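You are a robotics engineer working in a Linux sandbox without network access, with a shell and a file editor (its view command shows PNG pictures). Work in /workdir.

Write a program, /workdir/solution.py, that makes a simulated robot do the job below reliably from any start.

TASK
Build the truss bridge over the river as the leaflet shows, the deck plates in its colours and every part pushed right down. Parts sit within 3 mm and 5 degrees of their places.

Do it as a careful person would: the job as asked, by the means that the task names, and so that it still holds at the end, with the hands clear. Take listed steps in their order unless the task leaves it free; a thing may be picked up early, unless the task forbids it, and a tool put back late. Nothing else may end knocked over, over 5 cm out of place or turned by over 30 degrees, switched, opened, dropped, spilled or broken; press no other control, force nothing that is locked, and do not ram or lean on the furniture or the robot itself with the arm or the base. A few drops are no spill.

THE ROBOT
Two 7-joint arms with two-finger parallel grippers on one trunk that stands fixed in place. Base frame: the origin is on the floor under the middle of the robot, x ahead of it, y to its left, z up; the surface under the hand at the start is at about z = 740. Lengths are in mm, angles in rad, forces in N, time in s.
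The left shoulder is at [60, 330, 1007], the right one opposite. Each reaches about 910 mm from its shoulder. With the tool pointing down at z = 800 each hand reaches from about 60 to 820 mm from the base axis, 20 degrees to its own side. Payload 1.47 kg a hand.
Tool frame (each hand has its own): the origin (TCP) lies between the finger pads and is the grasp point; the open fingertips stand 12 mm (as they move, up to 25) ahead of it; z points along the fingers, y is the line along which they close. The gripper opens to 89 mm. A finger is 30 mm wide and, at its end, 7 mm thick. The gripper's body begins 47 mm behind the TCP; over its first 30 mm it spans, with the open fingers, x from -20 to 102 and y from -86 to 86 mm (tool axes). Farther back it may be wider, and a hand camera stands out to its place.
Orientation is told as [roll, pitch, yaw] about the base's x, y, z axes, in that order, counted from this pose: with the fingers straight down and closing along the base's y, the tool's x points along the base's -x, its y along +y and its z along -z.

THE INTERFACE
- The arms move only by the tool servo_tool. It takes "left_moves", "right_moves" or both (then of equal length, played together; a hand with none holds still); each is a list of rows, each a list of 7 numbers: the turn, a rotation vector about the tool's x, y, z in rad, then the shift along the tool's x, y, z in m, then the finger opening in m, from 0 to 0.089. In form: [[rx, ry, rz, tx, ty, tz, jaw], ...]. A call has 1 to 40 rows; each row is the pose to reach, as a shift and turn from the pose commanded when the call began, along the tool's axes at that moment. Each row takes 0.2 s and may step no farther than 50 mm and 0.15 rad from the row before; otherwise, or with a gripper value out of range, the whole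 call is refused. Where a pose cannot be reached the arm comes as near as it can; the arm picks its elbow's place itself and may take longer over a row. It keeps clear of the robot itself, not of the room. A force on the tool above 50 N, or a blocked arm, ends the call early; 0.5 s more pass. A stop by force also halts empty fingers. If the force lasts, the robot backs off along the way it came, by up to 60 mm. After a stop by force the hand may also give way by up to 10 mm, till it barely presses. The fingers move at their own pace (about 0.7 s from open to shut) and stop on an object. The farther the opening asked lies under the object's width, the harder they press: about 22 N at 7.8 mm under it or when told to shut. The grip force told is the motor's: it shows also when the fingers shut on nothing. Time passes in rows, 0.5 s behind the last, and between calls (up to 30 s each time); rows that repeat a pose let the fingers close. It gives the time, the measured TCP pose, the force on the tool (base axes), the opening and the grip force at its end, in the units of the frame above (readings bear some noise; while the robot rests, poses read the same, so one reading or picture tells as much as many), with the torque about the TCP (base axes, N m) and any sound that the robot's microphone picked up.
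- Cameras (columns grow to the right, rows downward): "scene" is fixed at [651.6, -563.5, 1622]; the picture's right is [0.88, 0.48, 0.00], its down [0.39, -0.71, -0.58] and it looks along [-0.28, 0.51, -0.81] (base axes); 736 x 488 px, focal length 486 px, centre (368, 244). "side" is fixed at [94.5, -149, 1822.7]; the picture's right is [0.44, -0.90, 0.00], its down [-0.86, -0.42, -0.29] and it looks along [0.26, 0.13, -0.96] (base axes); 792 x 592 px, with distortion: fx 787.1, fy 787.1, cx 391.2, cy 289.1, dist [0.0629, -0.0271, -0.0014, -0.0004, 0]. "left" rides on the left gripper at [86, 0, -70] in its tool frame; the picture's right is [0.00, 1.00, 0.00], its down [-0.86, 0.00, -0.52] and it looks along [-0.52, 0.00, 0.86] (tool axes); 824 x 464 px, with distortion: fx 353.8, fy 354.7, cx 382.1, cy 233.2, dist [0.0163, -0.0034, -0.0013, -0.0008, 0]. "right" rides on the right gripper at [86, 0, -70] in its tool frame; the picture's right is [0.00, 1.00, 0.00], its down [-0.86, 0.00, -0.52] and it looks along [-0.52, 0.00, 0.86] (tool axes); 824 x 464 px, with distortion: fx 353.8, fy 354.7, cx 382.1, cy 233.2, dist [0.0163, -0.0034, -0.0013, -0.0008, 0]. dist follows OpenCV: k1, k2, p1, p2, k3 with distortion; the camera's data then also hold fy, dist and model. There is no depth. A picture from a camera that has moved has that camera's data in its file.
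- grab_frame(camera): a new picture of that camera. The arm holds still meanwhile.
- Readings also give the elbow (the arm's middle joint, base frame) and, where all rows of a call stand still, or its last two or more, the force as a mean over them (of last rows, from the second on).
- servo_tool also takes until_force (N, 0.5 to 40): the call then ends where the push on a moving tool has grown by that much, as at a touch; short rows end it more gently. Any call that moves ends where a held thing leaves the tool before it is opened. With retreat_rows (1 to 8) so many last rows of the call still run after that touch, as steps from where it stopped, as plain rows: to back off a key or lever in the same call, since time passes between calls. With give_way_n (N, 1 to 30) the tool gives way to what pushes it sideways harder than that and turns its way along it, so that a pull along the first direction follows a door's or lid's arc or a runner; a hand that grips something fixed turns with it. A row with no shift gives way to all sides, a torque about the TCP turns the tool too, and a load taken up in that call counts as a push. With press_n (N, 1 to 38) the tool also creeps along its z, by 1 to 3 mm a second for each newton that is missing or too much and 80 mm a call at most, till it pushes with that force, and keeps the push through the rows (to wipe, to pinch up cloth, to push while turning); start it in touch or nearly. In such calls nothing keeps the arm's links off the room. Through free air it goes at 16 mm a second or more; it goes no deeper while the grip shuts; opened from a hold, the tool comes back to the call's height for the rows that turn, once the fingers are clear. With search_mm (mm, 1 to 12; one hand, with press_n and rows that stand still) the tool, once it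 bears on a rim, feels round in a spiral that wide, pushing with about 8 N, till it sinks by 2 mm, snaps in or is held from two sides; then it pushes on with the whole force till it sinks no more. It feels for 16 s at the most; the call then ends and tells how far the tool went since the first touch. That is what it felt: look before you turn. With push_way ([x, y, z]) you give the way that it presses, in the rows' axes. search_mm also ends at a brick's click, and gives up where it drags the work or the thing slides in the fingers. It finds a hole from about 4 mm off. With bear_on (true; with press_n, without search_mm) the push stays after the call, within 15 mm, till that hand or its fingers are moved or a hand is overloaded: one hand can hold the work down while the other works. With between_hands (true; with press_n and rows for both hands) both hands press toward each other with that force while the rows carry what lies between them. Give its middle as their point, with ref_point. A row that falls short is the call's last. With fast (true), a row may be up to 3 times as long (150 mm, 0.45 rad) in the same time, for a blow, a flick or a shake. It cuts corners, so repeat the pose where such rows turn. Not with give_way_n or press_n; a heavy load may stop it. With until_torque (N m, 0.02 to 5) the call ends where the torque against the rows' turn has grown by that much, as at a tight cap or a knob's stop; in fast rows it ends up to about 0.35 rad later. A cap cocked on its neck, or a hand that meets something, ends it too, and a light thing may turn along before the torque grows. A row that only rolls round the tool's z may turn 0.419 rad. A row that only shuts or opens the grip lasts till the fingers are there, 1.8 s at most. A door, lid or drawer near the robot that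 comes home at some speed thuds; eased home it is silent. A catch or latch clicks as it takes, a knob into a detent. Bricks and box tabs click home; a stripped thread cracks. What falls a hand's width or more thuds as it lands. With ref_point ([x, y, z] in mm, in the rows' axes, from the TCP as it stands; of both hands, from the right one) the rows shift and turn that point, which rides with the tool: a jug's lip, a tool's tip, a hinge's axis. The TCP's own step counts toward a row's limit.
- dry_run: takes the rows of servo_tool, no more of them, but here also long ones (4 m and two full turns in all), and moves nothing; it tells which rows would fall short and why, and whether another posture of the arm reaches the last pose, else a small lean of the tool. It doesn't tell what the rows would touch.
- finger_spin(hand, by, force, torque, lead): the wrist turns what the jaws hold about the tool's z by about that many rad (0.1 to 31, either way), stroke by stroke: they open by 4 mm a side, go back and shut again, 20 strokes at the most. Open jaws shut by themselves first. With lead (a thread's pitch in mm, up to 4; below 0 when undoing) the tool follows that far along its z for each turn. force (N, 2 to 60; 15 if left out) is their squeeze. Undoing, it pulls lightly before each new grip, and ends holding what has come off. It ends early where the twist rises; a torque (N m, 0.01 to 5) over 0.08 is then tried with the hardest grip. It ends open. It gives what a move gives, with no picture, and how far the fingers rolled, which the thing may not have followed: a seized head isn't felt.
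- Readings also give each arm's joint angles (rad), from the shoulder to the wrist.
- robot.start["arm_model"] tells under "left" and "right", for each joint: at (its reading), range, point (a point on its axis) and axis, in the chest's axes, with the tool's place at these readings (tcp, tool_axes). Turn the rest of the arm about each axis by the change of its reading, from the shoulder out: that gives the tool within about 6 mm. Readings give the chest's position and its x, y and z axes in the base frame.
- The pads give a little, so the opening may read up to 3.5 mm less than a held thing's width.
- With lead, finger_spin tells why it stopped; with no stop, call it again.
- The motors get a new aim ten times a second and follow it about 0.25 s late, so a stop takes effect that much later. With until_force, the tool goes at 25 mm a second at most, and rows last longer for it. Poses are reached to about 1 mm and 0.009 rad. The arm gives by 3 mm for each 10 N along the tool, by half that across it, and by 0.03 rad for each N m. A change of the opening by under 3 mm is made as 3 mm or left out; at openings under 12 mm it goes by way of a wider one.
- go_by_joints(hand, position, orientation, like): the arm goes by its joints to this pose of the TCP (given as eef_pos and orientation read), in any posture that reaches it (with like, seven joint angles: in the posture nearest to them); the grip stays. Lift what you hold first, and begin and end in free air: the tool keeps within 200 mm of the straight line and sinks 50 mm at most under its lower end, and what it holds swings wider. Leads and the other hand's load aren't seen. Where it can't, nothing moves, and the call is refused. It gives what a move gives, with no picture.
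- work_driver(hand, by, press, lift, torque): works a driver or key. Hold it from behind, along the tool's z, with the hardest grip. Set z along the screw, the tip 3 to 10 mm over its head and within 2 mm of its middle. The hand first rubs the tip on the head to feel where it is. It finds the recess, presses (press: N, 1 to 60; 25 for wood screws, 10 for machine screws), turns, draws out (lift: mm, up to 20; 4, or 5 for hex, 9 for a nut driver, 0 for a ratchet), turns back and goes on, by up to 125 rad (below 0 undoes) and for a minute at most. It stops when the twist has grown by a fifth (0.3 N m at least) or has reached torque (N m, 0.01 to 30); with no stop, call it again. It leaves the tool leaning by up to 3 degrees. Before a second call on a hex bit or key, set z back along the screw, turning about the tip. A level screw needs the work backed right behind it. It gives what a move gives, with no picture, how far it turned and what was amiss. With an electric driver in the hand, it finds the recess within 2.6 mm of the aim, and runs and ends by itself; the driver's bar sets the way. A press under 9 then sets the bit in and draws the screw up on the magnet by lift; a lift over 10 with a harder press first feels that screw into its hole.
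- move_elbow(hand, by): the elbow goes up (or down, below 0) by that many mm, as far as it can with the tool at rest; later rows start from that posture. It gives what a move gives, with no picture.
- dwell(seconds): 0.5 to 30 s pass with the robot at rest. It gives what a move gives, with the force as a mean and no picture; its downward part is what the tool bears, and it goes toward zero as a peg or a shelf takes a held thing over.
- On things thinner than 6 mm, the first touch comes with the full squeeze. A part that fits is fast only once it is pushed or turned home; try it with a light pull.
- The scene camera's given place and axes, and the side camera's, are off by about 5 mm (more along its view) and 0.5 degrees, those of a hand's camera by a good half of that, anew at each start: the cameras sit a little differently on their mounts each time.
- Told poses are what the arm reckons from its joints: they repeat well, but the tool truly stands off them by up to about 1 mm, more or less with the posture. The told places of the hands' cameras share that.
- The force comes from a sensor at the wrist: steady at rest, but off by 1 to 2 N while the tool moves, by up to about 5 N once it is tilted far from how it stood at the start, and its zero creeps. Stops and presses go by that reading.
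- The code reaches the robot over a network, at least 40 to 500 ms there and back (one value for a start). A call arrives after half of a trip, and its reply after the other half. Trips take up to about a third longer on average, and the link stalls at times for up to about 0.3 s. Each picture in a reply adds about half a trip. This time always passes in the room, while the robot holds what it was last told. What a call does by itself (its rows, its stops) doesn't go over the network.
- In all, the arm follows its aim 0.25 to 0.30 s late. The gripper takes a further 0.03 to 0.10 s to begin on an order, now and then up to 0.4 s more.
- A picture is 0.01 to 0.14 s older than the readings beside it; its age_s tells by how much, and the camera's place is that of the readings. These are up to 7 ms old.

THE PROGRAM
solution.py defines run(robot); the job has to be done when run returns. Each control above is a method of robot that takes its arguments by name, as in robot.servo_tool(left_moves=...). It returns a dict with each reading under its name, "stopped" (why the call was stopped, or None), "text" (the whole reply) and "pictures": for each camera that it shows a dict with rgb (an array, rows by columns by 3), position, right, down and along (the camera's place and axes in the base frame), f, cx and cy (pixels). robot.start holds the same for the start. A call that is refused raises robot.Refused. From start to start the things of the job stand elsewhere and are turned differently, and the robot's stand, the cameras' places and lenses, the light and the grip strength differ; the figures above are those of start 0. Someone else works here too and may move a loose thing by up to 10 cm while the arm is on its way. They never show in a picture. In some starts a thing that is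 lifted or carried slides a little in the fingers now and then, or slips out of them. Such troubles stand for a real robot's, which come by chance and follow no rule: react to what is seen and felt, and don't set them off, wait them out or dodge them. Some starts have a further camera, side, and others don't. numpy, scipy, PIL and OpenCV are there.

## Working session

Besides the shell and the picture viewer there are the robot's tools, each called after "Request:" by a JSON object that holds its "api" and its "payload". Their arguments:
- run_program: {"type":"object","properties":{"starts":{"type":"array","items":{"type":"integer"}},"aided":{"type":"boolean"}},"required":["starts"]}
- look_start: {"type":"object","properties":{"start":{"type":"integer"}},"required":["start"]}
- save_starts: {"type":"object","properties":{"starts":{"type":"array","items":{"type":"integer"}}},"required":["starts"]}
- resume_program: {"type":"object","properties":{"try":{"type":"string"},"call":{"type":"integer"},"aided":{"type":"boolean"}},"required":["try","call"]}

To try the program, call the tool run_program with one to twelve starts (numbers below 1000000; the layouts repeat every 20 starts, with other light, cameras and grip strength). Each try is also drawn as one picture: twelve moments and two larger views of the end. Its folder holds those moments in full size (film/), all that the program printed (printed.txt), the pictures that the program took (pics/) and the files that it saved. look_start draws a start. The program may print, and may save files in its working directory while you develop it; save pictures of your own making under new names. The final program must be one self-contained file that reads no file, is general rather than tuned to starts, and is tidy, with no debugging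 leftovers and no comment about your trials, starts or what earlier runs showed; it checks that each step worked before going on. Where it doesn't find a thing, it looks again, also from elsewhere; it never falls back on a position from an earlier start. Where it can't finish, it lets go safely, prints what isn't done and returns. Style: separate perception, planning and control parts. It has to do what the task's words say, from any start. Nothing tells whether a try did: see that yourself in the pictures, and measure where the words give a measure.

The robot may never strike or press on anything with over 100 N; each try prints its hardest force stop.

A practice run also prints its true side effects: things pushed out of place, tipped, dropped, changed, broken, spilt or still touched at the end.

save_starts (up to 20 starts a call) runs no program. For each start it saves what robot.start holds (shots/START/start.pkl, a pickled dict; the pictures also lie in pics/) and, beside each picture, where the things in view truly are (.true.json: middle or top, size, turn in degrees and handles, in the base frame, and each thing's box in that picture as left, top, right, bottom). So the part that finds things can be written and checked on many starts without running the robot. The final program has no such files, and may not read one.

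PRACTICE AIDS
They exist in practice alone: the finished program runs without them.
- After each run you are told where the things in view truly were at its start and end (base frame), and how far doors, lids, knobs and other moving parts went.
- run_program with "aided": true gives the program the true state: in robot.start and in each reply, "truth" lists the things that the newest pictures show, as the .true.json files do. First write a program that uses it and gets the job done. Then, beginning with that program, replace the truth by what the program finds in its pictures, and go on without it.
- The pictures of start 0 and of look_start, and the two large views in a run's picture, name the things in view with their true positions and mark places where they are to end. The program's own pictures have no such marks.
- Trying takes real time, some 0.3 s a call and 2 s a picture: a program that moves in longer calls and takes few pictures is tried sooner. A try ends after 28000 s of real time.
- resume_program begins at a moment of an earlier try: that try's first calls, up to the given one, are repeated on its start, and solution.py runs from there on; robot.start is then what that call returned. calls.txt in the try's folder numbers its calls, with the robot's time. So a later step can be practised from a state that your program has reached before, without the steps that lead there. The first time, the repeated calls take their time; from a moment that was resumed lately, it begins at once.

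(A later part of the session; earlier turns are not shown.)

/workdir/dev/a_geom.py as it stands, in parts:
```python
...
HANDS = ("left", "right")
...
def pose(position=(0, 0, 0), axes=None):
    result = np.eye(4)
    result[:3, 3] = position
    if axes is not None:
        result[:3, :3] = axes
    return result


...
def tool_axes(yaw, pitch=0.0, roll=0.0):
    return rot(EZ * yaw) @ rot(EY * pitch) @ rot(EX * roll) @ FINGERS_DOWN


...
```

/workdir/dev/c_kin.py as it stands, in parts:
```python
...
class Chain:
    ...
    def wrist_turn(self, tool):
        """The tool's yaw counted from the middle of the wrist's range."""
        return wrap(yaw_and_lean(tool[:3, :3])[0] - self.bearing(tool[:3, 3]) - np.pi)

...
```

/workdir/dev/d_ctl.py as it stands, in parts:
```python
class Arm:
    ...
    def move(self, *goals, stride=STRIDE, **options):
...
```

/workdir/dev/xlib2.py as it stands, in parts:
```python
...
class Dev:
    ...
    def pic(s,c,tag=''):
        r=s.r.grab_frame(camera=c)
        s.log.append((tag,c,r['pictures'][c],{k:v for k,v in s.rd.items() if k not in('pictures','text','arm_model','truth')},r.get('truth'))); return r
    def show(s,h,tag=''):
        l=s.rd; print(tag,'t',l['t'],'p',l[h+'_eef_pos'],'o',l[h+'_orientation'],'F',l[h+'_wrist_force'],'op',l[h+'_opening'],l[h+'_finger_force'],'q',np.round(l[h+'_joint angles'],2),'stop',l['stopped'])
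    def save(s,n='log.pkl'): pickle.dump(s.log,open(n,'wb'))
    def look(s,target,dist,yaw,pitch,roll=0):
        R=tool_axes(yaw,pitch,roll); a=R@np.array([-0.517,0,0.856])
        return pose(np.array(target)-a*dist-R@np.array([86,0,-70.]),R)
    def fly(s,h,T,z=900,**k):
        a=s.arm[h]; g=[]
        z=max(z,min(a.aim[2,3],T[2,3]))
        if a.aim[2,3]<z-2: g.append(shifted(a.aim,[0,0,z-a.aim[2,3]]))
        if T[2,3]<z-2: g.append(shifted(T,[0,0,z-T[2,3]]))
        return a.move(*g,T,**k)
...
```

```bash
cd /workdir; cut -c1-420 runs/005_start4/printed.txt
```

```text
 t 3.8 p [299.5, -260.1, 800.1] o [0.0, 0.0, -1.571] F [-0.1, 0.0, -0.1] op 88.8 0.0 q [ 0.53 -0.45 -0.32  3.   -0.25  0.58 -1.12] stop None
["right joints allow a turn about the tool's z of: [4.887, -2.618]"]
arrive [ 0.  -0.3 -0.3 -2.   0.  -1.8]
  corr [ 0.  -0.3  0.9  0.   0.  -1.8]
  corr [-0.8  0.5 -0.4 -2.   0.  -1.8]
  corr [ 0.7  -0.2  -0.3  -2.   -0.01  7.2 ]
  corr [ 0.6  -0.1  -0.3   7.    5.    0.19]
arrive [ 0.03 -0.3  -0.4   4.   -2.    2.21]
  corr [-0.04 -0.61  0.8  -1.98  5.01 -6.79]
  corr [ 0.61  0.97 -0.5  -3.99 -7.    2.19]
  corr [-0.68 -0.27 -0.1   3.   -2.    2.21]
  corr [-0.2  -0.02  0.1  -2.01  5.    2.21]
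arrive [-0.16 -0.24  0.4   5.    0.01  3.2 ]
  corr [ 0.22 -0.57 -0.6  -7.    0.02 -5.8 ]
  corr [ 0.08  1.14  0.1   5.   -1.99  3.21]
  corr [-0.21 -0.96  0.8  -1.01  5.    3.21]
  corr [-0.06  0.8  -0.6  -2.01 -7.   -3.8 ]
arrive [-0.4 -0.2 -0.1 -2.  -0.   3.2]
  down [-0.3  0.   0.   0.   0.   1.2]
  down [-0.3  0.   0.1  0.   0.   1.2]
  down [-0.2  0.   0.3  0.   0.   1.2]
  down [ 0.4 -0.5 -0.1  0.   0.   1.2]
  down [ 0.4 -0.3  0.3  0.   0.   1.2]
  down [-0.5 -0.3  0.   0.   0.   1.2]
  down [0.1 0.1 0.1 0.  0.  1.2]
  down [ 0.2 -0.1 -0.2  0.   0.   1.2]
touch89 t 28.0 p [300.8, -259.8, 772.5] o [0.007, 0.002, -1.574] F [-0.1, -0.4, 0.4] op 88.8 0.1 q [ 0.54 -0.3  -0.33  3.02 -0.24  0.41 -1.12] stop stopped in row 9 (right hand): the force on the tool changed by as much as was asked; the commanded pose now lies on the row's line, as far along as the tool got
touch70 t 32.4 p [299.7, -260.2, 779.6] o [-0.004, 0.0, -1.564] F [-0.7, 0.3, 2.3] op 69.9 0.1 q [ 0.54 -0.34 -0.33  3.01 -0.24  0.46 -1.13] stop stopped in row 5 (right hand): the force on the tool changed by as much as was asked; the commanded pose now lies on the row's line, as far along as the tool got
touch50 t 36.3 p [299.5, -260.4, 783.7] o [-0.004, -0.002, -1.574] F [-0.5, -0.2, 1.0] op 50.0 0.1 q [ 0.53 -0.36 -0.32  3.01 -0.24  0.49 -1.12] stop stopped in row 3 (right hand): the force on the tool changed by as much as was asked; the commanded pose now lies on the row's line, as far along as the tool got
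touch32 t 40.1 p [300.1, -259.6, 785.6] o [0.002, 0.0, -1.573] F [-0.1, -0.1, 2.1] op 32.1 0.4 q [ 0.53 -0.37 -0.32  3.01 -0.24  0.49 -1.12] stop stopped in row 3 (right hand): the force on the tool changed by as much as was asked; the commanded pose now lies on the row's line, as far along as the tool got
touch12 t 44.0 p [300.6, -259.9, 785.8] o [0.002, 0.004, -1.572] F [-0.6, 0.1, 1.6] op 11.9 0.2 q [ 0.53 -0.37 -0.32  3.01 -0.24  0.49 -1.13] stop stopped in row 3 (right hand): the force on the tool changed by as much as was asked; the commanded pose now lies on the row's line, as far along as the tool got
touch0 t 48.8 p [299.7, -260.3, 775.2] o [-0.002, -0.003, -1.571] F [-0.4, -0.1, 1.3] op 0.0 22.1 q [ 0.54 -0.31 -0.33  3.02 -0.24  0.44 -1.12] stop stopped in row 7 (right hand): the force on the tool changed by as much as was asked; the commanded pose now lies on the row's line, as far along as the tool got
["right joints allow a turn about the tool's z of: [4.712, -2.618]"]
[233, -244, 770] -1.57 0  'every row is in reach'
[233, -244, 770] -3.14 0  'every row is in reach'
[233, -244, 770] 0 0  'every row is in reach'
[210, -300, 762] -1.57 0  'right hand would fall short: row 5 (row 5: joint 2, 4 at its end (1 is at the shoulder); short by 57.0 mm and 0.0 rad; another posture of the arm reaches the last pose)'
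[210, -300, 762] -3.14 0  'right hand would fall short: row 5 (row 5: joint 2, 4 at its end (1 is at the shoulder); short by 57.0 mm and 0.0 rad; another posture of the arm reaches the last pose)'
[190, -330, 762] -3.14 0  'right hand would fall short: row 5 (row 5: joint 2, 4 at its end (1 is at the shoulder); short by 87.0 mm and 0.0 rad; another posture of the arm reaches the last pose)'
[806, -300, 762] -1.57 0  'right hand would fall short: row 4, 5 (row 4: the arm is stretched; short by 34.0 mm and 0.0 rad; no clear posture reaches the last pose from here; it does with the tool turned by [0.367, -0.367, 0.0] rad about the base axes)'
[850, -300, 762] -1.57 0 {'stopped': None, 'right hand would fall short': 'row 4, 5 (row 4: the arm is stretched; short by 79.0 mm and 0.017 rad; no clear posture reaches the last pose from here)'} 'right hand would fall short: row 4, 5 (row 4: the arm is stretched; short by 79.0 mm and 0.017 rad; no clear posture reaches the last pose from here)'
[400, -300, 800] -1.57 0.9  'every row is in reach'
[400, -300, 800] -1.57 -0.9  'every row is in reach'
[450, 300, 800] 0 0  'right hand would fall short: row 3, 4, 5 (row 3: the arm would meet the other arm; short by 104.0 mm and 0.244 rad; no clear posture reaches the last pose from here; it does with the tool turned by [0.524, 0.0, 0.0] rad about the base axes)'
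 t 57.1 p [398.6, -49.1, 899.2] o [-0.005, 0.002, 0.002] F [-0.1, -0.1, -0.2] op 88.8 0.1 q [ 0.94 -0.01 -0.24  2.26 -0.01  0.9  -2.44] stop None
   fk (np.float64(0.2877778600754914), np.float64(0.0004901826811526812)) 2.4512461466533697
 t 63.4 p [300.2, -499.8, 900.4] o [0.0, -0.004, -2.999] F [-0.2, -0.3, -0.1] op 88.8 0.1 q [-0.19 -0.58 -0.42  2.73 -0.27  0.98 -0.53] stop None
   fk (np.float64(0.6688528483361215), np.float64(0.0008098016558642984)) 0.7582193110709898
 t 67.8 p [599.5, -298.7, 899.3] o [0.003, 0.0, 1.286] F [0.2, -0.1, -0.8] op 88.8 0.1 q [ 0.05  0.3   0.01  1.86 -0.    0.99  1.92] stop None
   fk (np.float64(0.36720930841431054), np.float64(0.002610033469583716)) -1.913359636396142
 t 75.1 p [249.9, -299.5, 900.1] o [-0.003, -0.003, -0.997] F [-0.1, 0.0, -0.2] op 88.8 0.1 q [ 0.42 -1.09 -0.26  2.99 -0.24  1.24 -1.76] stop None
   fk (np.float64(0.422496614494429), np.float64(0.0014219180046551763)) 1.9858507406913573
 t 81.0 p [398.8, 101.2, 899.2] o [-0.007, -0.007, -1.499] F [0.0, 0.3, 0.0] op 88.8 0.0 q [ 0.81  0.33  0.11  1.81 -0.04  1.01 -0.71] stop None
   fk (np.float64(0.8416701421379404), np.float64(0.002194130065711356)) 0.7378537434924066
 t 83.5 p [399.1, -259.5, 899.7] o [0.0, 0.0, -1.499] F [0.1, -0.3, -0.1] op 88.8 0.1 q [ 0.45 -0.34 -0.24  2.58 -0.1   0.9  -1.35] stop None
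   fk (np.float64(0.643628309354365), np.float64(0.0010334689347197728)) 1.4378921667662645
```

```bash
cd /workdir; cat > dev/e4.py <<'E'
def run(robot):
    x=Dev(robot); pi=np.pi
    SG={'left':1,'right':-1}
    TR={}
    def note(r):
        for t in r.get('truth') or []: TR[(t['name'],tuple(t['centre']))]=t
    note(robot.start)
    for h in HANDS: x.arm[h].move(pose([400,250*SG[h],1060],tool_axes(0.2*SG[h],0.45)))
    for h in HANDS: note(x.pic(h,'first'))
    note(x.pic('scene','first'))
    B=np.array([t for t in TR.values() if t['name']=='river base'][0]['centre'])+[0,0,7]
    park=lambda h: pose([360,B[1]*0.5+420*SG[h],1020],tool_axes(SG[h]*pi/2))
    for h,o in (HANDS,HANDS[::-1]):
        s=SG[h]; a=x.arm[h]
        x.fly(o,park(o))
        for i,(dy,d,yaw,pitch) in enumerate([(0,250,0,0.2),(-30,230,pi/2,0.1),(0,250,pi,0.1),(30,230,1.5*pi,0.1)]):
            x.fly(h,x.look(B+[0,dy*s,0],d,yaw*s,pitch)); x.show(h,f'cal{i}'); x.pic(h,f'cal{i}')
        x.fly(h,x.look(B+[70,400*s,-20],400,s*pi/2,0.45)); x.show(h,'sur0'); note(x.pic(h,'sur0'))
        x.fly(h,x.look(B+[140,300*s,-20],380,s*0.4,0.3)); x.show(h,'sur1'); note(x.pic(h,'sur1'))
        P=[t for t in TR.values() if t['name'] in('bridge pier','deck plate','notched tie','pegged girder') and ((t['centre'][1]-B[1])*s>0 if t['name']!='pegged girder' else h=='left')]
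        for k,t in enumerate(sorted(P,key=lambda t:t['centre'][0])):
            yaw=np.radians(t['yaw'])+(0 if t['name'] in('deck plate','pegged girder') else pi/2)
            c=np.array(t['centre'],float); c[2]=t['foot_top_z'][1]
            if np.linalg.norm(c[:2]-a.chain.shoulder[:2])>690: c[0]-=70
            Ts=[pose(c+[0,0,75],tool_axes(yaw+d)) for d in(0,pi)]
            T=min(Ts,key=lambda T:abs(a.chain.wrist_turn(T)-(-s*1.5)))
            a.jaw={'bridge pier':50,'deck plate':64,'notched tie':30,'pegged girder':60}[t['name']]
            x.fly(h,T,z=880); x.show(h,t['name']); x.pic(h,'part '+t['name']+' '+str(t['centre']))
        a.jaw=89
        x.fly(h,park(h))
    x.log.append(('truth',None,None,None,list(TR.values())))
    x.save()
E
cat dev/a_geom.py dev/c_kin.py dev/d_ctl.py dev/xlib2.py dev/e4.py > solution.py
```

```text
(no output)
```

Request:
{"api": "run_program", "payload": {"starts": [20,21,23,25,26,27,29,31,34,35,36,38], "aided": true}}

```text
start 20: the program ran to its end; ended at 97 s after 59 calls; force stops 0; side effects: none; picture: runs/006_start20/film.png
truly, at the start (base frame, mm): bridge pier middle [470.0, 295.0, 782.0], turned -90.0 degrees; bridge pier middle [476.0, -255.0, 780.0], turned -132.0 degrees; pegged girder middle [269.0, 60.0, 760.0], turned -90.0 degrees; deck plate middle [312.0, -389.0, 745.0], turned 70.0 degrees; deck plate middle [313.0, 414.0, 756.0], turned 69.0 degrees; deck plate middle [409.0, 382.0, 756.0], turned 38.0 degrees; deck plate middle [565.0, -327.0, 751.0], turned 166.0 degrees; deck plate middle [371.0, -172.0, 756.0], turned 104.0 degrees; deck plate middle [628.0, 334.0, 745.0], turned 116.0 degrees; side truss middle [473.0, 60.0, 798.0], turned -90.0 degrees; side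 truss middle [523.0, 60.0, 798.0], turned -90.0 degrees; notched tie middle [341.0, 265.0, 759.0], turned 101.0 degrees; notched tie middle [320.0, 327.0, 759.0], turned -90.0 degrees; notched tie middle [559.0, -241.0, 748.0], turned 2.0 degrees; river base middle [370.0, 60.0, 758.0], turned -90.0 degrees; bridge project board middle [395.0, 60.0, 752.0], turned -90.0 degrees
truly, at the end (base frame, mm): bridge pier middle [470.0, 295.0, 782.0], turned -90.0 degrees; bridge pier middle [476.0, -255.0, 780.0], turned -132.0 degrees; pegged girder middle [269.0, 60.0, 760.0], turned -90.0 degrees; deck plate middle [312.0, -389.0, 745.0], turned 70.0 degrees; deck plate middle [313.0, 414.0, 756.0], turned 69.0 degrees; deck plate middle [409.0, 382.0, 756.0], turned 38.0 degrees; deck plate middle [565.0, -327.0, 751.0], turned 166.0 degrees; deck plate middle [371.0, -172.0, 756.0], turned 104.0 degrees; deck plate middle [628.0, 334.0, 745.0], turned 116.0 degrees; side truss middle [473.0, 60.0, 798.0], turned -90.0 degrees; side truss middle [523.0, 60.0, 798.0], turned -90.0 degrees; notched tie middle [341.0, 265.0, 759.0], turned 101.0 degrees; notched tie middle [320.0, 327.0, 759.0], turned -90.0 degrees; notched tie middle [559.0, -241.0, 748.0], turned 2.0 degrees; red plug middle [496.0, -469.0, 747.0], turned -1.0 degrees; green plug middle [466.0, -569.0, 747.0], turned -1.0 degrees
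2, 0.0] op 63.9 0.0 q [ 0.77 -1.08 -1.17  2.83 -1.04  1.22 -1.48] stop None
notched tie t 37.9 p [319.2, 326.6, 842.1] o [0.004, -0.003, -3.138] F [-0.2, 0.0, -0.3] op 29.9 0.0 q [ 0.6  -0.66 -0.68  2.91 -0.53  0.86  0.4 ] stop None
notched tie t 43.4 p [340.9, 264.5, 842.1] o [0.0, 0.0, 0.188] F [-0.2, 0.0, 0.0] op 29.9 0.0 q [ 1.36 -0.96 -1.18  2.76 -0.98  1.14 -1.98] stop None
deck plate t 45.5 p [408.7, 382.2, 835.4] o [-0.002, 0.0, 0.663] F [0.0, 0.4, 0.0] op 63.9 0.1 q [ 1.26 -0.89 -1.39  2.56 -1.02  1.11 -1.87] stop None
bridge pier t 47.6 p [469.9, 294.9, 886.1] o [-0.002, 0.002, 0.002] F [-0.5, 0.3, -0.1] op 50.0 0.0 q [ 1.67 -0.9  -1.39  2.3  -0.95  1.26 -2.35] stop None
deck plate t 51.9 p [628.0, 333.6, 824.7] o [0.002, 0.003, 2.023] F [-0.6, -0.1, 0.8] op 63.9 0.0 q [ 2.3  -0.8  -2.11  1.76 -0.78  1.05 -0.64] stop None
cal0 t 59.4 p [356.1, 60.4, 914.6] o [0.0, 0.202, -0.002] F [1.0, -0.1, 0.3] op 88.7 0.1 q [ 1.44  0.27 -0.65  1.9   0.33  1.19 -2.48] stop None
cal1 t 62.7 p [370.2, 109.8, 894.1] o [0.004, 0.096, -1.571] F [0.4, 0.0, 0.1] op 88.7 0.0 q [ 1.7   0.36 -0.84  1.96  0.41  0.9  -0.91] stop None
cal2 t 66.0 p [398.8, 60.1, 912.4] o [-0.002, 0.103, -3.142] F [0.2, -0.1, -0.4] op 88.7 0.0 q [ 2.02  0.46 -1.26  2.    0.45  0.96  0.56] stop None
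cal3 t 69.3 p [370.4, 9.5, 894.3] o [-0.002, 0.101, 1.569] F [0.1, 0.0, 0.1] op 88.7 0.1 q [ 2.18  0.74 -1.53  2.07  0.72  1.22  1.89] stop None
sur0 t 75.8 p [439.4, -350.3, 1042.8] o [0.0, 0.449, -1.567] F [1.3, -0.6, -0.7] op 88.7 0.1 q [ 2.27  0.3  -2.66  2.11  0.55  1.51 -2.09] stop None
sur1 t 78.7 p [482.2, -227.9, 1021.4] o [0.002, 0.3, -0.403] F [1.0, -0.6, 0.4] op 88.7 0.0 q [ 2.55 -0.09 -2.37  1.79  0.11  1.54 -2.57] stop None
deck plate t 82.8 p [311.6, -389.0, 824.7] o [0.004, -0.002, -1.922] F [0.1, -0.1, -0.2] op 63.9 0.0 q [ 2.3   0.61 -2.41  2.93  0.57  0.78 -1.86] stop None
deck plate t 85.6 p [370.7, -172.2, 835.8] o [0.0, 0.0, -1.328] F [0.4, 0.1, 0.2] op 63.9 0.0 q [ 2.47  0.42 -1.96  2.62  0.57  0.77 -1.77] stop None
bridge pier t 87.8 p [476.1, -255.5, 883.7] o [0.0, 0.0, -0.735] F [-0.1, 0.2, -0.3] op 50.0 0.0 q [ 2.24  0.09 -2.08  2.34  0.1   0.84 -2.31] stop None
notched tie t 90.2 p [558.2, -241.3, 830.7] o [0.002, -0.003, -1.538] F [0.2, -0.4, -0.3] op 29.9 0.0 q [ 2.56 -0.43 -2.33  2.06 -0.43  0.82 -1.13] stop None
deck plate t 93.7 p [565.2, -326.8, 836.6] o [0.004, -0.002, -0.246] F [0.3, 0.0, 0.1] op 63.9 0.0 q [ 2.22 -0.51 -2.14  2.05 -0.56  0.88 -2.5 ] stop None

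start 21: the program ran to its end; ended at 116 s after 59 calls; force stops 0; side effects: none; picture: runs/006_start21/film.png
truly, at the start (base frame, mm): bridge pier middle [374.0, 345.0, 780.0], turned -176.0 degrees; bridge pier middle [282.0, -210.0, 780.0], turned 149.0 degrees; pegged girder middle [269.0, 10.0, 760.0], turned -90.0 degrees; deck plate middle [429.0, -379.0, 753.0], turned 115.0 degrees; deck plate middle [305.0, 345.0, 756.0], turned -90.0 degrees; deck plate middle [443.0, 342.0, 756.0], turned -151.0 degrees; deck plate middle [560.0, -305.0, 753.0], turned -126.0 degrees; deck plate middle [337.0, -334.0, 756.0], turned 59.0 degrees; deck plate middle [586.0, 287.0, 745.0], turned 70.0 degrees; side truss middle [473.0, 10.0, 798.0], turned -90.0 degrees; side truss middle [523.0, 10.0, 798.0], turned -90.0 degrees; notched tie middle [346.0, 237.0, 759.0], turned 107.0 degrees; notched tie middle [320.0, 277.0, 759.0], turned -90.0 degrees; notched tie middle [370.0, -221.0, 759.0], turned 38.0 degrees; river base middle [370.0, 10.0, 758.0], turned -90.0 degrees; bridge project board middle [395.0, 10.0, 752.0], turned -90.0 degrees
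truly, at the end (base frame, mm): bridge pier middle [374.0, 345.0, 780.0], turned -176.0 degrees; bridge pier middle [286.0, -240.0, 780.0], turned 149.0 degrees; pegged girder middle [269.0, 10.0, 760.0], turned -90.0 degrees; deck plate middle [429.0, -379.0, 753.0], turned 115.0 degrees; deck plate middle [305.0, 345.0, 756.0], turned -90.0 degrees; deck plate middle [443.0, 342.0, 756.0], turned -151.0 degrees; deck plate middle [560.0, -305.0, 753.0], turned -126.0 degrees; deck plate middle [337.0, -334.0, 756.0], turned 59.0 degrees; deck plate middle [586.0, 287.0, 745.0], turned 70.0 degrees; side truss middle [473.0, 10.0, 798.0], turned -90.0 degrees; side truss middle [523.0, 10.0, 798.0], turned -90.0 degrees; notched tie middle [346.0, 237.0, 759.0], turned 107.0 degrees; notched tie middle [320.0, 277.0, 759.0], turned -90.0 degrees; notched tie middle [370.0, -221.0, 759.0], turned 38.0 degrees; red plug middle [496.0, -519.0, 747.0], turned -1.0 degrees; blue plug middle [556.0, -529.0, 747.0], turned -1.0 degrees
04 -1.33 -1.18  2.88 -1.13  1.44 -0.78] stop None
notched tie t 47.1 p [320.0, 276.7, 842.6] o [0.0, 0.005, -0.004] F [0.6, -0.9, -0.3] op 29.9 0.2 q [ 1.47 -1.49 -1.23  2.79 -1.21  1.61 -2.01] stop None
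notched tie t 49.7 p [346.1, 236.8, 842.4] o [0.003, 0.005, 0.293] F [-0.1, -0.4, 0.2] op 29.9 0.0 q [ 1.66 -1.33 -1.28  2.68 -1.2   1.49 -1.63] stop None
bridge pier t 53.4 p [373.8, 345.9, 884.3] o [0.003, -0.002, 1.64] F [0.1, -0.4, 0.3] op 49.9 0.1 q [ 1.29 -1.21 -1.16  2.6  -1.04  1.46 -0.71] stop None
deck plate t 57.4 p [443.0, 342.2, 835.5] o [0.0, 0.003, 0.506] F [0.4, -0.5, 0.3] op 63.9 0.0 q [ 1.58 -1.34 -1.4   2.41 -1.29  1.51 -1.77] stop None
deck plate t 60.9 p [586.2, 286.2, 825.2] o [0.005, 0.0, 1.222] F [0.1, -0.6, -0.3] op 63.9 0.1 q [ 2.11 -1.21 -1.64  1.88 -1.24  1.4  -1.11] stop None
cal0 t 69.7 p [355.8, 9.7, 914.8] o [-0.003, 0.201, 0.002] F [0.6, -0.5, -0.4] op 88.8 0.0 q [ 1.1   0.11 -0.32  2.05  0.19  1.14 -2.46] stop None
cal1 t 73.9 p [369.7, 59.9, 894.7] o [0.004, 0.098, -1.573] F [0.1, -0.2, -0.1] op 88.8 0.1 q [ 1.29  0.14 -0.42  2.13  0.16  0.82 -0.8 ] stop None
cal2 t 78.2 p [398.6, 9.6, 913.1] o [-0.002, 0.096, -3.142] F [0.2, -0.1, 0.2] op 88.8 0.0 q [ 1.3   0.06 -0.49  2.16 -0.06  0.86  0.84] stop None
cal3 t 82.4 p [369.4, -40.4, 894.3] o [0.002, 0.099, 1.573] F [0.3, -0.1, -0.1] op 88.8 0.1 q [ 1.24 -0.01 -0.46  2.26 -0.09  0.96  2.41] stop None
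sur0 t 90.0 p [439.6, -399.8, 1043.5] o [-0.002, 0.452, -1.573] F [0.1, -0.4, 0.0] op 88.8 0.2 q [ 1.36 -1.24 -1.08  2.03 -0.63  1.64 -1.1 ] stop None
sur1 t 93.6 p [482.3, -278.5, 1021.7] o [-0.002, 0.304, -0.399] F [0.4, -0.2, -0.4] op 88.8 0.0 q [ 2.04 -1.13 -1.23  1.73 -0.78  1.92 -1.89] stop None
bridge pier t 97.9 p [281.7, -210.9, 884.2] o [0.002, -0.002, -2.112] F [0.1, -0.6, 0.1] op 49.9 0.1 q [ 1.34 -0.99 -0.83  2.83 -0.72  1.21  0.07] stop None
deck plate t 100.7 p [337.0, -334.8, 836.8] o [-0.003, -0.002, -2.107] F [0.0, 0.2, -0.1] op 63.9 0.0 q [ 1.12 -1.05 -1.19  2.79 -1.04  1.21 -0.27] stop None
notched tie t 104.8 p [369.8, -221.1, 842.4] o [-0.002, 0.004, -0.906] F [-0.1, -0.4, -0.1] op 29.9 0.0 q [ 1.69 -1.06 -1.31  2.62 -1.09  1.26 -1.08] stop None
deck plate t 107.8 p [428.9, -379.2, 842.2] o [-0.004, -0.002, -1.132] F [0.2, -0.2, -0.1] op 63.9 0.1 q [ 1.41 -1.15 -1.4   2.46 -1.18  1.36 -1.29] stop None
deck plate t 111.5 p [559.8, -305.5, 842.6] o [-0.002, 0.002, -2.201] F [0.0, -0.1, 0.0] op 63.9 0.1 q [ 2.   -0.92 -1.73  2.01 -1.    1.18 -0.23] stop None

start 23: the program ran to its end; ended at 80 s after 58 calls; force stops 0; side effects: none; picture: runs/006_start23/film.png
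truly, at the start (base frame, mm): bridge pier middle [564.0, 243.0, 780.0], turned 96.0 degrees; bridge pier middle [489.0, -462.0, 769.0], turned -127.0 degrees; pegged girder middle [319.0, -40.0, 760.0], turned -90.0 degrees; deck plate middle [376.0, -450.0, 745.0], turned -88.0 degrees; deck plate middle [341.0, 279.0, 756.0], turned 170.0 degrees; deck plate middle [445.0, 295.0, 756.0], turned -90.0 degrees; deck plate middle [515.0, -346.0, 756.0], turned 31.0 degrees; deck plate middle [281.0, -342.0, 754.0], turned 64.0 degrees; deck plate middle [528.0, 313.0, 756.0], turned 83.0 degrees; side truss middle [523.0, -40.0, 798.0], turned -90.0 degrees; side truss middle [573.0, -40.0, 798.0], turned -90.0 degrees; notched tie middle [370.0, 178.0, 759.0], turned -90.0 degrees; notched tie middle [495.0, 149.0, 759.0], turned 77.0 degrees; notched tie middle [577.0, -251.0, 759.0], turned -178.0 degrees; river base middle [420.0, -40.0, 758.0], turned -90.0 degrees; bridge project board middle [445.0, -40.0, 752.0], turned -90.0 degrees
truly, at the end (base frame, mm): bridge pier middle [564.0, 243.0, 780.0], turned 96.0 degrees; bridge pier middle [489.0, -462.0, 769.0], turned -127.0 degrees; pegged girder middle [319.0, -40.0, 760.0], turned -90.0 degrees; deck plate middle [376.0, -450.0, 745.0], turned -88.0 degrees; deck plate middle [341.0, 279.0, 756.0], turned 170.0 degrees; deck plate middle [445.0, 295.0, 756.0], turned -90.0 degrees; deck plate middle [515.0, -346.0, 756.0], turned 31.0 degrees; deck plate middle [281.0, -342.0, 754.0], turned 64.0 degrees; deck plate middle [528.0, 313.0, 756.0], turned 83.0 degrees; side truss middle [523.0, -40.0, 798.0], turned -90.0 degrees; side truss middle [573.0, -40.0, 798.0], turned -90.0 degrees; notched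 tie middle [370.0, 178.0, 759.0], turned -90.0 degrees; notched tie middle [495.0, 149.0, 759.0], turned 77.0 degrees; notched tie middle [577.0, -251.0, 759.0], turned -178.0 degrees; river base middle [420.0, -40.0, 758.0], turned -90.0 degrees; bridge project board middle [445.0, -40.0, 752.0], turned -90.0 degrees
1 q [ 1.23 -0.83 -1.13  2.79 -0.9   1.02  0.67] stop None
notched tie t 42.7 p [369.6, 177.4, 842.0] o [-0.002, 0.003, -0.005] F [0.1, 0.0, 0.2] op 30.0 0.0 q [ 1.93 -1.24 -1.35  2.54 -1.2   1.42 -1.81] stop None
deck plate t 46.7 p [445.1, 294.7, 835.7] o [0.005, 0.001, 1.568] F [-0.2, -0.1, 0.4] op 64.1 0.1 q [ 1.67 -1.05 -1.46  2.42 -1.13  1.26 -0.67] stop None
notched tie t 51.2 p [494.6, 148.0, 842.1] o [-0.001, 0.003, -0.23] F [0.0, 0.1, 0.2] op 30.0 0.1 q [ 2.25 -1.24 -1.52  2.1  -1.25  1.45 -2.17] stop None
deck plate t 55.3 p [527.9, 312.7, 835.6] o [0.002, 0.0, 1.447] F [0.2, -0.1, 0.2] op 64.1 0.1 q [ 1.88 -1.08 -1.6   2.13 -1.16  1.3  -0.89] stop None
bridge pier t 58.7 p [563.5, 242.0, 884.7] o [0.005, 0.002, 0.101] F [0.1, -0.1, 0.3] op 50.1 0.1 q [ 2.14 -1.19 -1.49  1.9  -1.18  1.52 -2.13] stop None
cal0 t 64.6 p [429.9, -313.0, 1016.0] o [0.092, 0.011, 1.264] F [-0.5, -0.2, -0.2] op 88.8 0.1 q [ 2.48 -1.92 -0.47  1.98 -1.3   2.71 -3.06] stop None
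cal1 t 65.8 p [429.9, -313.1, 1016.0] o [0.092, 0.011, 1.264] F [-0.5, -0.2, 0.0] op 88.8 0.0 q [ 2.48 -1.92 -0.47  1.98 -1.3   2.71 -3.06] stop None
cal2 t 66.9 p [429.9, -313.1, 1016.0] o [0.092, 0.011, 1.264] F [-0.1, -0.3, -0.1] op 88.8 0.2 q [ 2.48 -1.92 -0.47  1.98 -1.3   2.71 -3.06] stop None
cal3 t 68.6 p [423.9, -227.3, 973.0] o [0.053, 0.039, 1.395] F [-0.6, -0.1, 0.2] op 88.8 0.2 q [ 2.65 -2.02 -0.56  2.1  -1.43  2.68 -3.06] stop None
sur0 t 69.8 p [424.0, -227.2, 973.9] o [0.052, 0.037, 1.395] F [-0.8, -0.4, 0.0] op 88.8 0.1 q [ 2.65 -2.02 -0.56  2.1  -1.43  2.68 -3.06] stop None
sur1 t 71.1 p [422.6, -227.1, 974.7] o [0.052, 0.037, 1.403] F [-0.4, -0.4, -0.4] op 88.8 0.1 q [ 2.66 -2.02 -0.55  2.1  -1.42  2.68 -3.06] stop None
deck plate t 72.8 p [421.1, -227.5, 974.9] o [0.063, 0.044, 1.412] F [-0.4, -0.4, 0.0] op 64.1 0.1 q [ 2.66 -2.01 -0.56  2.09 -1.41  2.69 -3.06] stop None
deck plate t 74.0 p [420.3, -227.1, 975.0] o [0.063, 0.044, 1.412] F [-0.4, -0.4, 0.0] op 64.1 0.1 q [ 2.66 -2.01 -0.56  2.09 -1.41  2.69 -3.06] stop None
bridge pier t 75.7 p [420.1, -227.8, 975.9] o [0.063, 0.043, 1.42] F [-0.4, -0.4, 0.6] op 50.1 0.0 q [ 2.67 -2.02 -0.54  2.09 -1.41  2.7  -3.06] stop None
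deck plate t 76.9 p [419.0, -227.5, 975.7] o [0.063, 0.044, 1.43] F [-0.5, -0.8, 0.1] op 64.1 0.1 q [ 2.67 -2.02 -0.54  2.09 -1.41  2.7  -3.06] stop None
notched tie t 78.6 p [418.4, -226.8, 977.2] o [0.063, 0.044, 1.43] F [-0.5, -0.8, 0.0] op 30.0 0.0 q [ 2.67 -2.02 -0.54  2.09 -1.4   2.7  -3.06] stop None

start 25: the program ran to its end; ended at 107 s after 59 calls; force stops 0; side effects: none; picture: runs/006_start25/film.png
truly, at the start (base frame, mm): bridge pier middle [546.0, 341.0, 780.0], turned -93.0 degrees; bridge pier middle [467.0, -354.0, 770.0], turned -146.0 degrees; pegged girder middle [234.0, 80.0, 758.0], turned -90.0 degrees; deck plate middle [400.0, -193.0, 756.0], turned -23.0 degrees; deck plate middle [305.0, 395.0, 756.0], turned -90.0 degrees; deck plate middle [383.0, 361.0, 756.0], turned -112.0 degrees; deck plate middle [507.0, -241.0, 756.0], turned -77.0 degrees; deck plate middle [370.0, -383.0, 745.0], turned -159.0 degrees; deck plate middle [466.0, 439.0, 756.0], turned -75.0 degrees; side truss middle [473.0, 60.0, 798.0], turned -90.0 degrees; side truss middle [523.0, 60.0, 798.0], turned -90.0 degrees; notched tie middle [306.0, 276.0, 759.0], turned 122.0 degrees; notched tie middle [454.0, 251.0, 759.0], turned 107.0 degrees; notched tie middle [272.0, -354.0, 748.0], turned -56.0 degrees; river base middle [370.0, 60.0, 758.0], turned -90.0 degrees; bridge project board middle [395.0, 60.0, 752.0], turned -90.0 degrees
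truly, at the end (base frame, mm): bridge pier middle [546.0, 341.0, 780.0], turned -93.0 degrees; bridge pier middle [467.0, -354.0, 770.0], turned -146.0 degrees; pegged girder middle [234.0, 80.0, 758.0], turned -90.0 degrees; deck plate middle [400.0, -193.0, 756.0], turned -23.0 degrees; deck plate middle [305.0, 395.0, 756.0], turned -90.0 degrees; deck plate middle [383.0, 361.0, 756.0], turned -112.0 degrees; deck plate middle [507.0, -241.0, 756.0], turned -77.0 degrees; deck plate middle [370.0, -383.0, 745.0], turned -159.0 degrees; deck plate middle [466.0, 439.0, 756.0], turned -75.0 degrees; side truss middle [473.0, 60.0, 798.0], turned -90.0 degrees; side truss middle [523.0, 60.0, 798.0], turned -90.0 degrees; notched tie middle [306.0, 276.0, 759.0], turned 122.0 degrees; notched tie middle [454.0, 251.0, 759.0], turned 107.0 degrees; notched tie middle [272.0, -354.0, 748.0], turned -56.0 degrees; red plug middle [496.0, -469.0, 747.0], turned -1.0 degrees; green plug middle [466.0, -569.0, 747.0], turned -1.0 degrees
0.2, 0.0] op 64.0 0.1 q [ 0.72 -1.03 -1.09  2.88 -0.98  1.16 -1.09] stop None
notched tie t 41.7 p [306.3, 276.0, 841.5] o [0.004, 0.0, 0.559] F [-0.1, 0.0, 0.0] op 30.1 0.1 q [ 1.2  -1.04 -1.07  2.88 -0.96  1.19 -1.64] stop None
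deck plate t 44.4 p [383.2, 361.3, 836.1] o [0.0, 0.0, 1.188] F [0.1, -0.3, 0.3] op 64.0 0.0 q [ 1.18 -0.85 -1.29  2.65 -0.97  1.06 -1.32] stop None
notched tie t 47.5 p [454.2, 250.9, 842.1] o [0.002, -0.002, 0.295] F [-0.1, 0.3, 0.0] op 30.1 0.1 q [ 1.79 -0.84 -1.5   2.38 -0.98  1.1  -1.93] stop None
deck plate t 51.5 p [466.3, 439.1, 835.8] o [0.002, 0.002, 1.829] F [-0.1, -0.1, -0.1] op 64.0 0.1 q [ 1.42 -0.64 -1.63  2.34 -0.83  0.95 -0.97] stop None
bridge pier t 55.2 p [546.1, 340.8, 884.3] o [0.002, -0.003, 3.086] F [-0.5, -0.3, 0.0] op 49.9 0.1 q [ 2.   -0.4  -1.93  2.08 -0.45  0.96  0.25] stop None
cal0 t 63.8 p [356.2, 60.8, 914.5] o [0.002, 0.201, 0.002] F [0.1, -0.1, 0.1] op 88.8 0.1 q [ 0.84  0.22  0.02  1.91  0.16  1.15 -2.36] stop None
cal1 t 67.5 p [369.6, 109.7, 893.9] o [-0.002, 0.096, -1.571] F [0.1, 0.1, 0.0] op 88.8 0.1 q [ 1.07  0.25 -0.14  1.97  0.12  0.85 -0.71] stop None
cal2 t 71.2 p [399.0, 60.2, 912.6] o [-0.002, 0.099, 3.138] F [0.3, -0.2, 0.0] op 88.8 0.0 q [ 1.18  0.18 -0.31  2.02 -0.03  0.89  0.9 ] stop None
cal3 t 74.9 p [369.9, 10.0, 894.5] o [-0.003, 0.099, 1.566] F [0.3, 0.0, 0.1] op 88.8 0.1 q [ 1.32  0.12 -0.47  2.12 -0.02  0.99  2.44] stop None
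sur0 t 82.0 p [440.6, -349.4, 1042.6] o [0.003, 0.449, -1.567] F [0.4, 0.1, -0.3] op 88.8 0.0 q [ 1.38 -1.17 -1.07  2.11 -0.58  1.52 -1.04] stop None
sur1 t 85.1 p [482.3, -227.6, 1021.4] o [-0.002, 0.302, -0.4] F [0.5, 0.1, -0.2] op 88.8 0.0 q [ 2.12 -1.05 -1.28  1.73 -0.71  1.83 -1.85] stop None
notched tie t 90.4 p [271.6, -354.0, 830.9] o [0.0, 0.0, -2.548] F [0.3, 0.0, 0.0] op 29.6 0.1 q [ 0.69 -1.16 -1.    3.01 -0.96  1.23 -0.01] stop None
deck plate t 92.9 p [370.1, -383.5, 825.1] o [0.004, -0.004, -2.777] F [0.2, 0.0, 0.0] op 63.7 0.1 q [ 1.05 -0.77 -1.28  2.7  -0.94  0.97  0.16] stop None
deck plate t 98.6 p [399.5, -192.7, 835.9] o [0.002, 0.002, -0.398] F [0.4, -0.2, 0.1] op 63.7 0.0 q [ 1.88 -1.01 -1.42  2.5  -1.1   1.22 -1.55] stop None
bridge pier t 101.3 p [467.0, -354.0, 874.7] o [0.0, 0.003, -0.981] F [0.2, 0.1, 0.0] op 49.6 0.0 q [ 1.55 -1.02 -1.4   2.32 -1.04  1.32 -1.45] stop None
deck plate t 103.6 p [506.6, -240.0, 836.0] o [-0.006, 0.0, -1.344] F [0.2, 0.0, 0.1] op 63.7 0.0 q [ 2.01 -0.9  -1.65  2.18 -1.02  1.15 -0.89] stop None

start 26: the program ran to its end; ended at 85 s after 58 calls; force stops 0; side effects: none; picture: runs/006_start26/film.png
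truly, at the start (base frame, mm): bridge pier middle [409.0, 262.0, 767.0], turned -87.0 degrees; bridge pier middle [367.0, -266.0, 767.0], turned -40.0 degrees; pegged girder middle [269.0, -40.0, 760.0], turned -90.0 degrees; deck plate middle [421.0, -489.0, 745.0], turned -3.0 degrees; deck plate middle [305.0, 295.0, 756.0], turned -90.0 degrees; deck plate middle [400.0, 338.0, 756.0], turned -41.0 degrees; deck plate middle [541.0, -373.0, 756.0], turned 156.0 degrees; deck plate middle [250.0, -484.0, 745.0], turned 12.0 degrees; deck plate middle [518.0, 299.0, 756.0], turned 134.0 degrees; side truss middle [473.0, -40.0, 798.0], turned -90.0 degrees; side truss middle [523.0, -40.0, 798.0], turned -90.0 degrees; notched tie middle [378.0, 150.0, 759.0], turned 84.0 degrees; notched tie middle [299.0, 223.0, 759.0], turned -76.0 degrees; notched tie middle [486.0, -460.0, 754.0], turned -168.0 degrees; bridge leaflet middle [671.0, 0.0, 873.0], turned -90.0 degrees; river base middle [370.0, -40.0, 758.0], turned -90.0 degrees
truly, at the end (base frame, mm): bridge pier middle [409.0, 262.0, 767.0], turned -87.0 degrees; bridge pier middle [367.0, -266.0, 767.0], turned -40.0 degrees; pegged girder middle [269.0, -40.0, 760.0], turned -90.0 degrees; deck plate middle [421.0, -489.0, 745.0], turned -3.0 degrees; deck plate middle [305.0, 295.0, 756.0], turned -90.0 degrees; deck plate middle [400.0, 338.0, 756.0], turned -41.0 degrees; deck plate middle [541.0, -373.0, 756.0], turned 156.0 degrees; deck plate middle [250.0, -484.0, 745.0], turned 12.0 degrees; deck plate middle [518.0, 299.0, 756.0], turned 134.0 degrees; side truss middle [473.0, -40.0, 798.0], turned -90.0 degrees; side truss middle [523.0, -40.0, 798.0], turned -90.0 degrees; notched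 tie middle [378.0, 150.0, 759.0], turned 84.0 degrees; notched tie middle [299.0, 223.0, 759.0], turned -76.0 degrees; notched tie middle [486.0, -460.0, 754.0], turned -168.0 degrees; river base middle [370.0, -40.0, 758.0], turned -90.0 degrees; bridge project board middle [395.0, -40.0, 752.0], turned -90.0 degrees
-0.2, 0.0, 0.1] op 30.0 0.1 q [ 1.48 -1.09 -1.13  2.84 -1.01  1.24 -1.7 ] stop None
deck plate t 41.3 p [304.6, 294.6, 835.7] o [0.0, 0.0, 1.567] F [0.0, 0.2, 0.0] op 64.0 0.0 q [ 1.05 -0.97 -1.03  2.91 -0.92  1.1  -0.75] stop None
notched tie t 45.7 p [378.0, 148.8, 842.3] o [0.004, 0.002, -0.105] F [-0.4, -0.6, 0.3] op 30.0 0.1 q [ 1.98 -0.89 -1.4   2.5  -1.01  1.13 -1.98] stop None
deck plate t 51.1 p [399.5, 337.5, 835.6] o [-0.002, -0.002, 2.426] F [-0.2, 0.0, -0.1] op 64.0 0.1 q [ 1.19 -0.58 -1.25  2.64 -0.75  0.86 -0.18] stop None
bridge pier t 56.6 p [408.8, 261.2, 858.3] o [0.0, 0.0, 0.051] F [-0.2, 0.3, 0.4] op 50.0 0.1 q [ 1.62 -1.02 -1.32  2.52 -1.05  1.26 -2.1 ] stop None
deck plate t 62.3 p [517.3, 298.4, 836.0] o [0.0, 0.0, 2.34] F [-0.2, 0.1, 0.2] op 64.0 0.1 q [ 1.97 -0.54 -1.84  2.22 -0.69  0.9  -0.24] stop None
cal0 t 67.0 p [402.3, -312.3, 1041.6] o [0.103, -0.004, 1.403] F [-0.1, 0.1, -0.1] op 88.8 0.1 q [ 2.5  -1.86 -0.43  1.97 -1.14  2.72 -3.06] stop None
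cal1 t 68.3 p [402.3, -312.3, 1041.6] o [0.103, -0.004, 1.403] F [-0.1, 0.1, -0.1] op 88.8 0.1 q [ 2.5  -1.86 -0.43  1.97 -1.14  2.72 -3.06] stop None
cal2 t 69.5 p [402.3, -312.3, 1041.6] o [0.103, -0.004, 1.403] F [-0.1, -0.1, 0.1] op 88.8 0.2 q [ 2.5  -1.86 -0.43  1.97 -1.14  2.72 -3.06] stop None
cal3 t 72.1 p [369.1, -90.4, 895.0] o [0.002, 0.1, 1.569] F [0.1, -0.3, 0.2] op 88.8 0.0 q [ 2.57 -1.73 -1.11  2.24 -1.39  2.13 -3.03] stop None
sur0 t 73.6 p [370.2, -95.1, 902.2] o [0.009, 0.087, 1.622] F [0.3, -0.6, 0.0] op 88.8 0.1 q [ 2.69 -1.94 -0.96  2.23 -1.49  2.36 -3.06] stop None
sur1 t 74.8 p [370.6, -95.6, 903.3] o [0.007, 0.089, 1.63] F [0.3, -0.3, 0.2] op 88.8 0.1 q [ 2.76 -2.02 -0.88  2.23 -1.54  2.46 -3.06] stop None
deck plate t 76.6 p [369.4, -97.2, 902.8] o [0.007, 0.089, 1.63] F [0.4, -0.2, 0.1] op 64.0 0.1 q [ 2.76 -2.02 -0.89  2.24 -1.54  2.46 -3.06] stop None
bridge pier t 78.3 p [368.2, -96.9, 903.8] o [0.007, 0.091, 1.639] F [0.2, -0.5, 0.2] op 50.0 0.1 q [ 2.76 -2.02 -0.89  2.24 -1.53  2.46 -3.06] stop None
deck plate t 79.6 p [367.7, -98.3, 903.8] o [0.007, 0.089, 1.639] F [0.3, -0.2, 0.2] op 64.0 0.1 q [ 2.76 -2.02 -0.89  2.24 -1.53  2.46 -3.06] stop None
notched tie t 81.4 p [366.6, -99.0, 904.7] o [0.007, 0.091, 1.639] F [-0.1, -0.4, 0.2] op 30.0 0.0 q [ 2.76 -2.02 -0.88  2.24 -1.52  2.46 -3.06] stop None
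deck plate t 83.2 p [365.9, -99.6, 904.7] o [0.014, 0.094, 1.648] F [0.2, -0.4, 0.1] op 64.0 0.1 q [ 2.76 -2.01 -0.88  2.24 -1.52  2.46 -3.06] stop None

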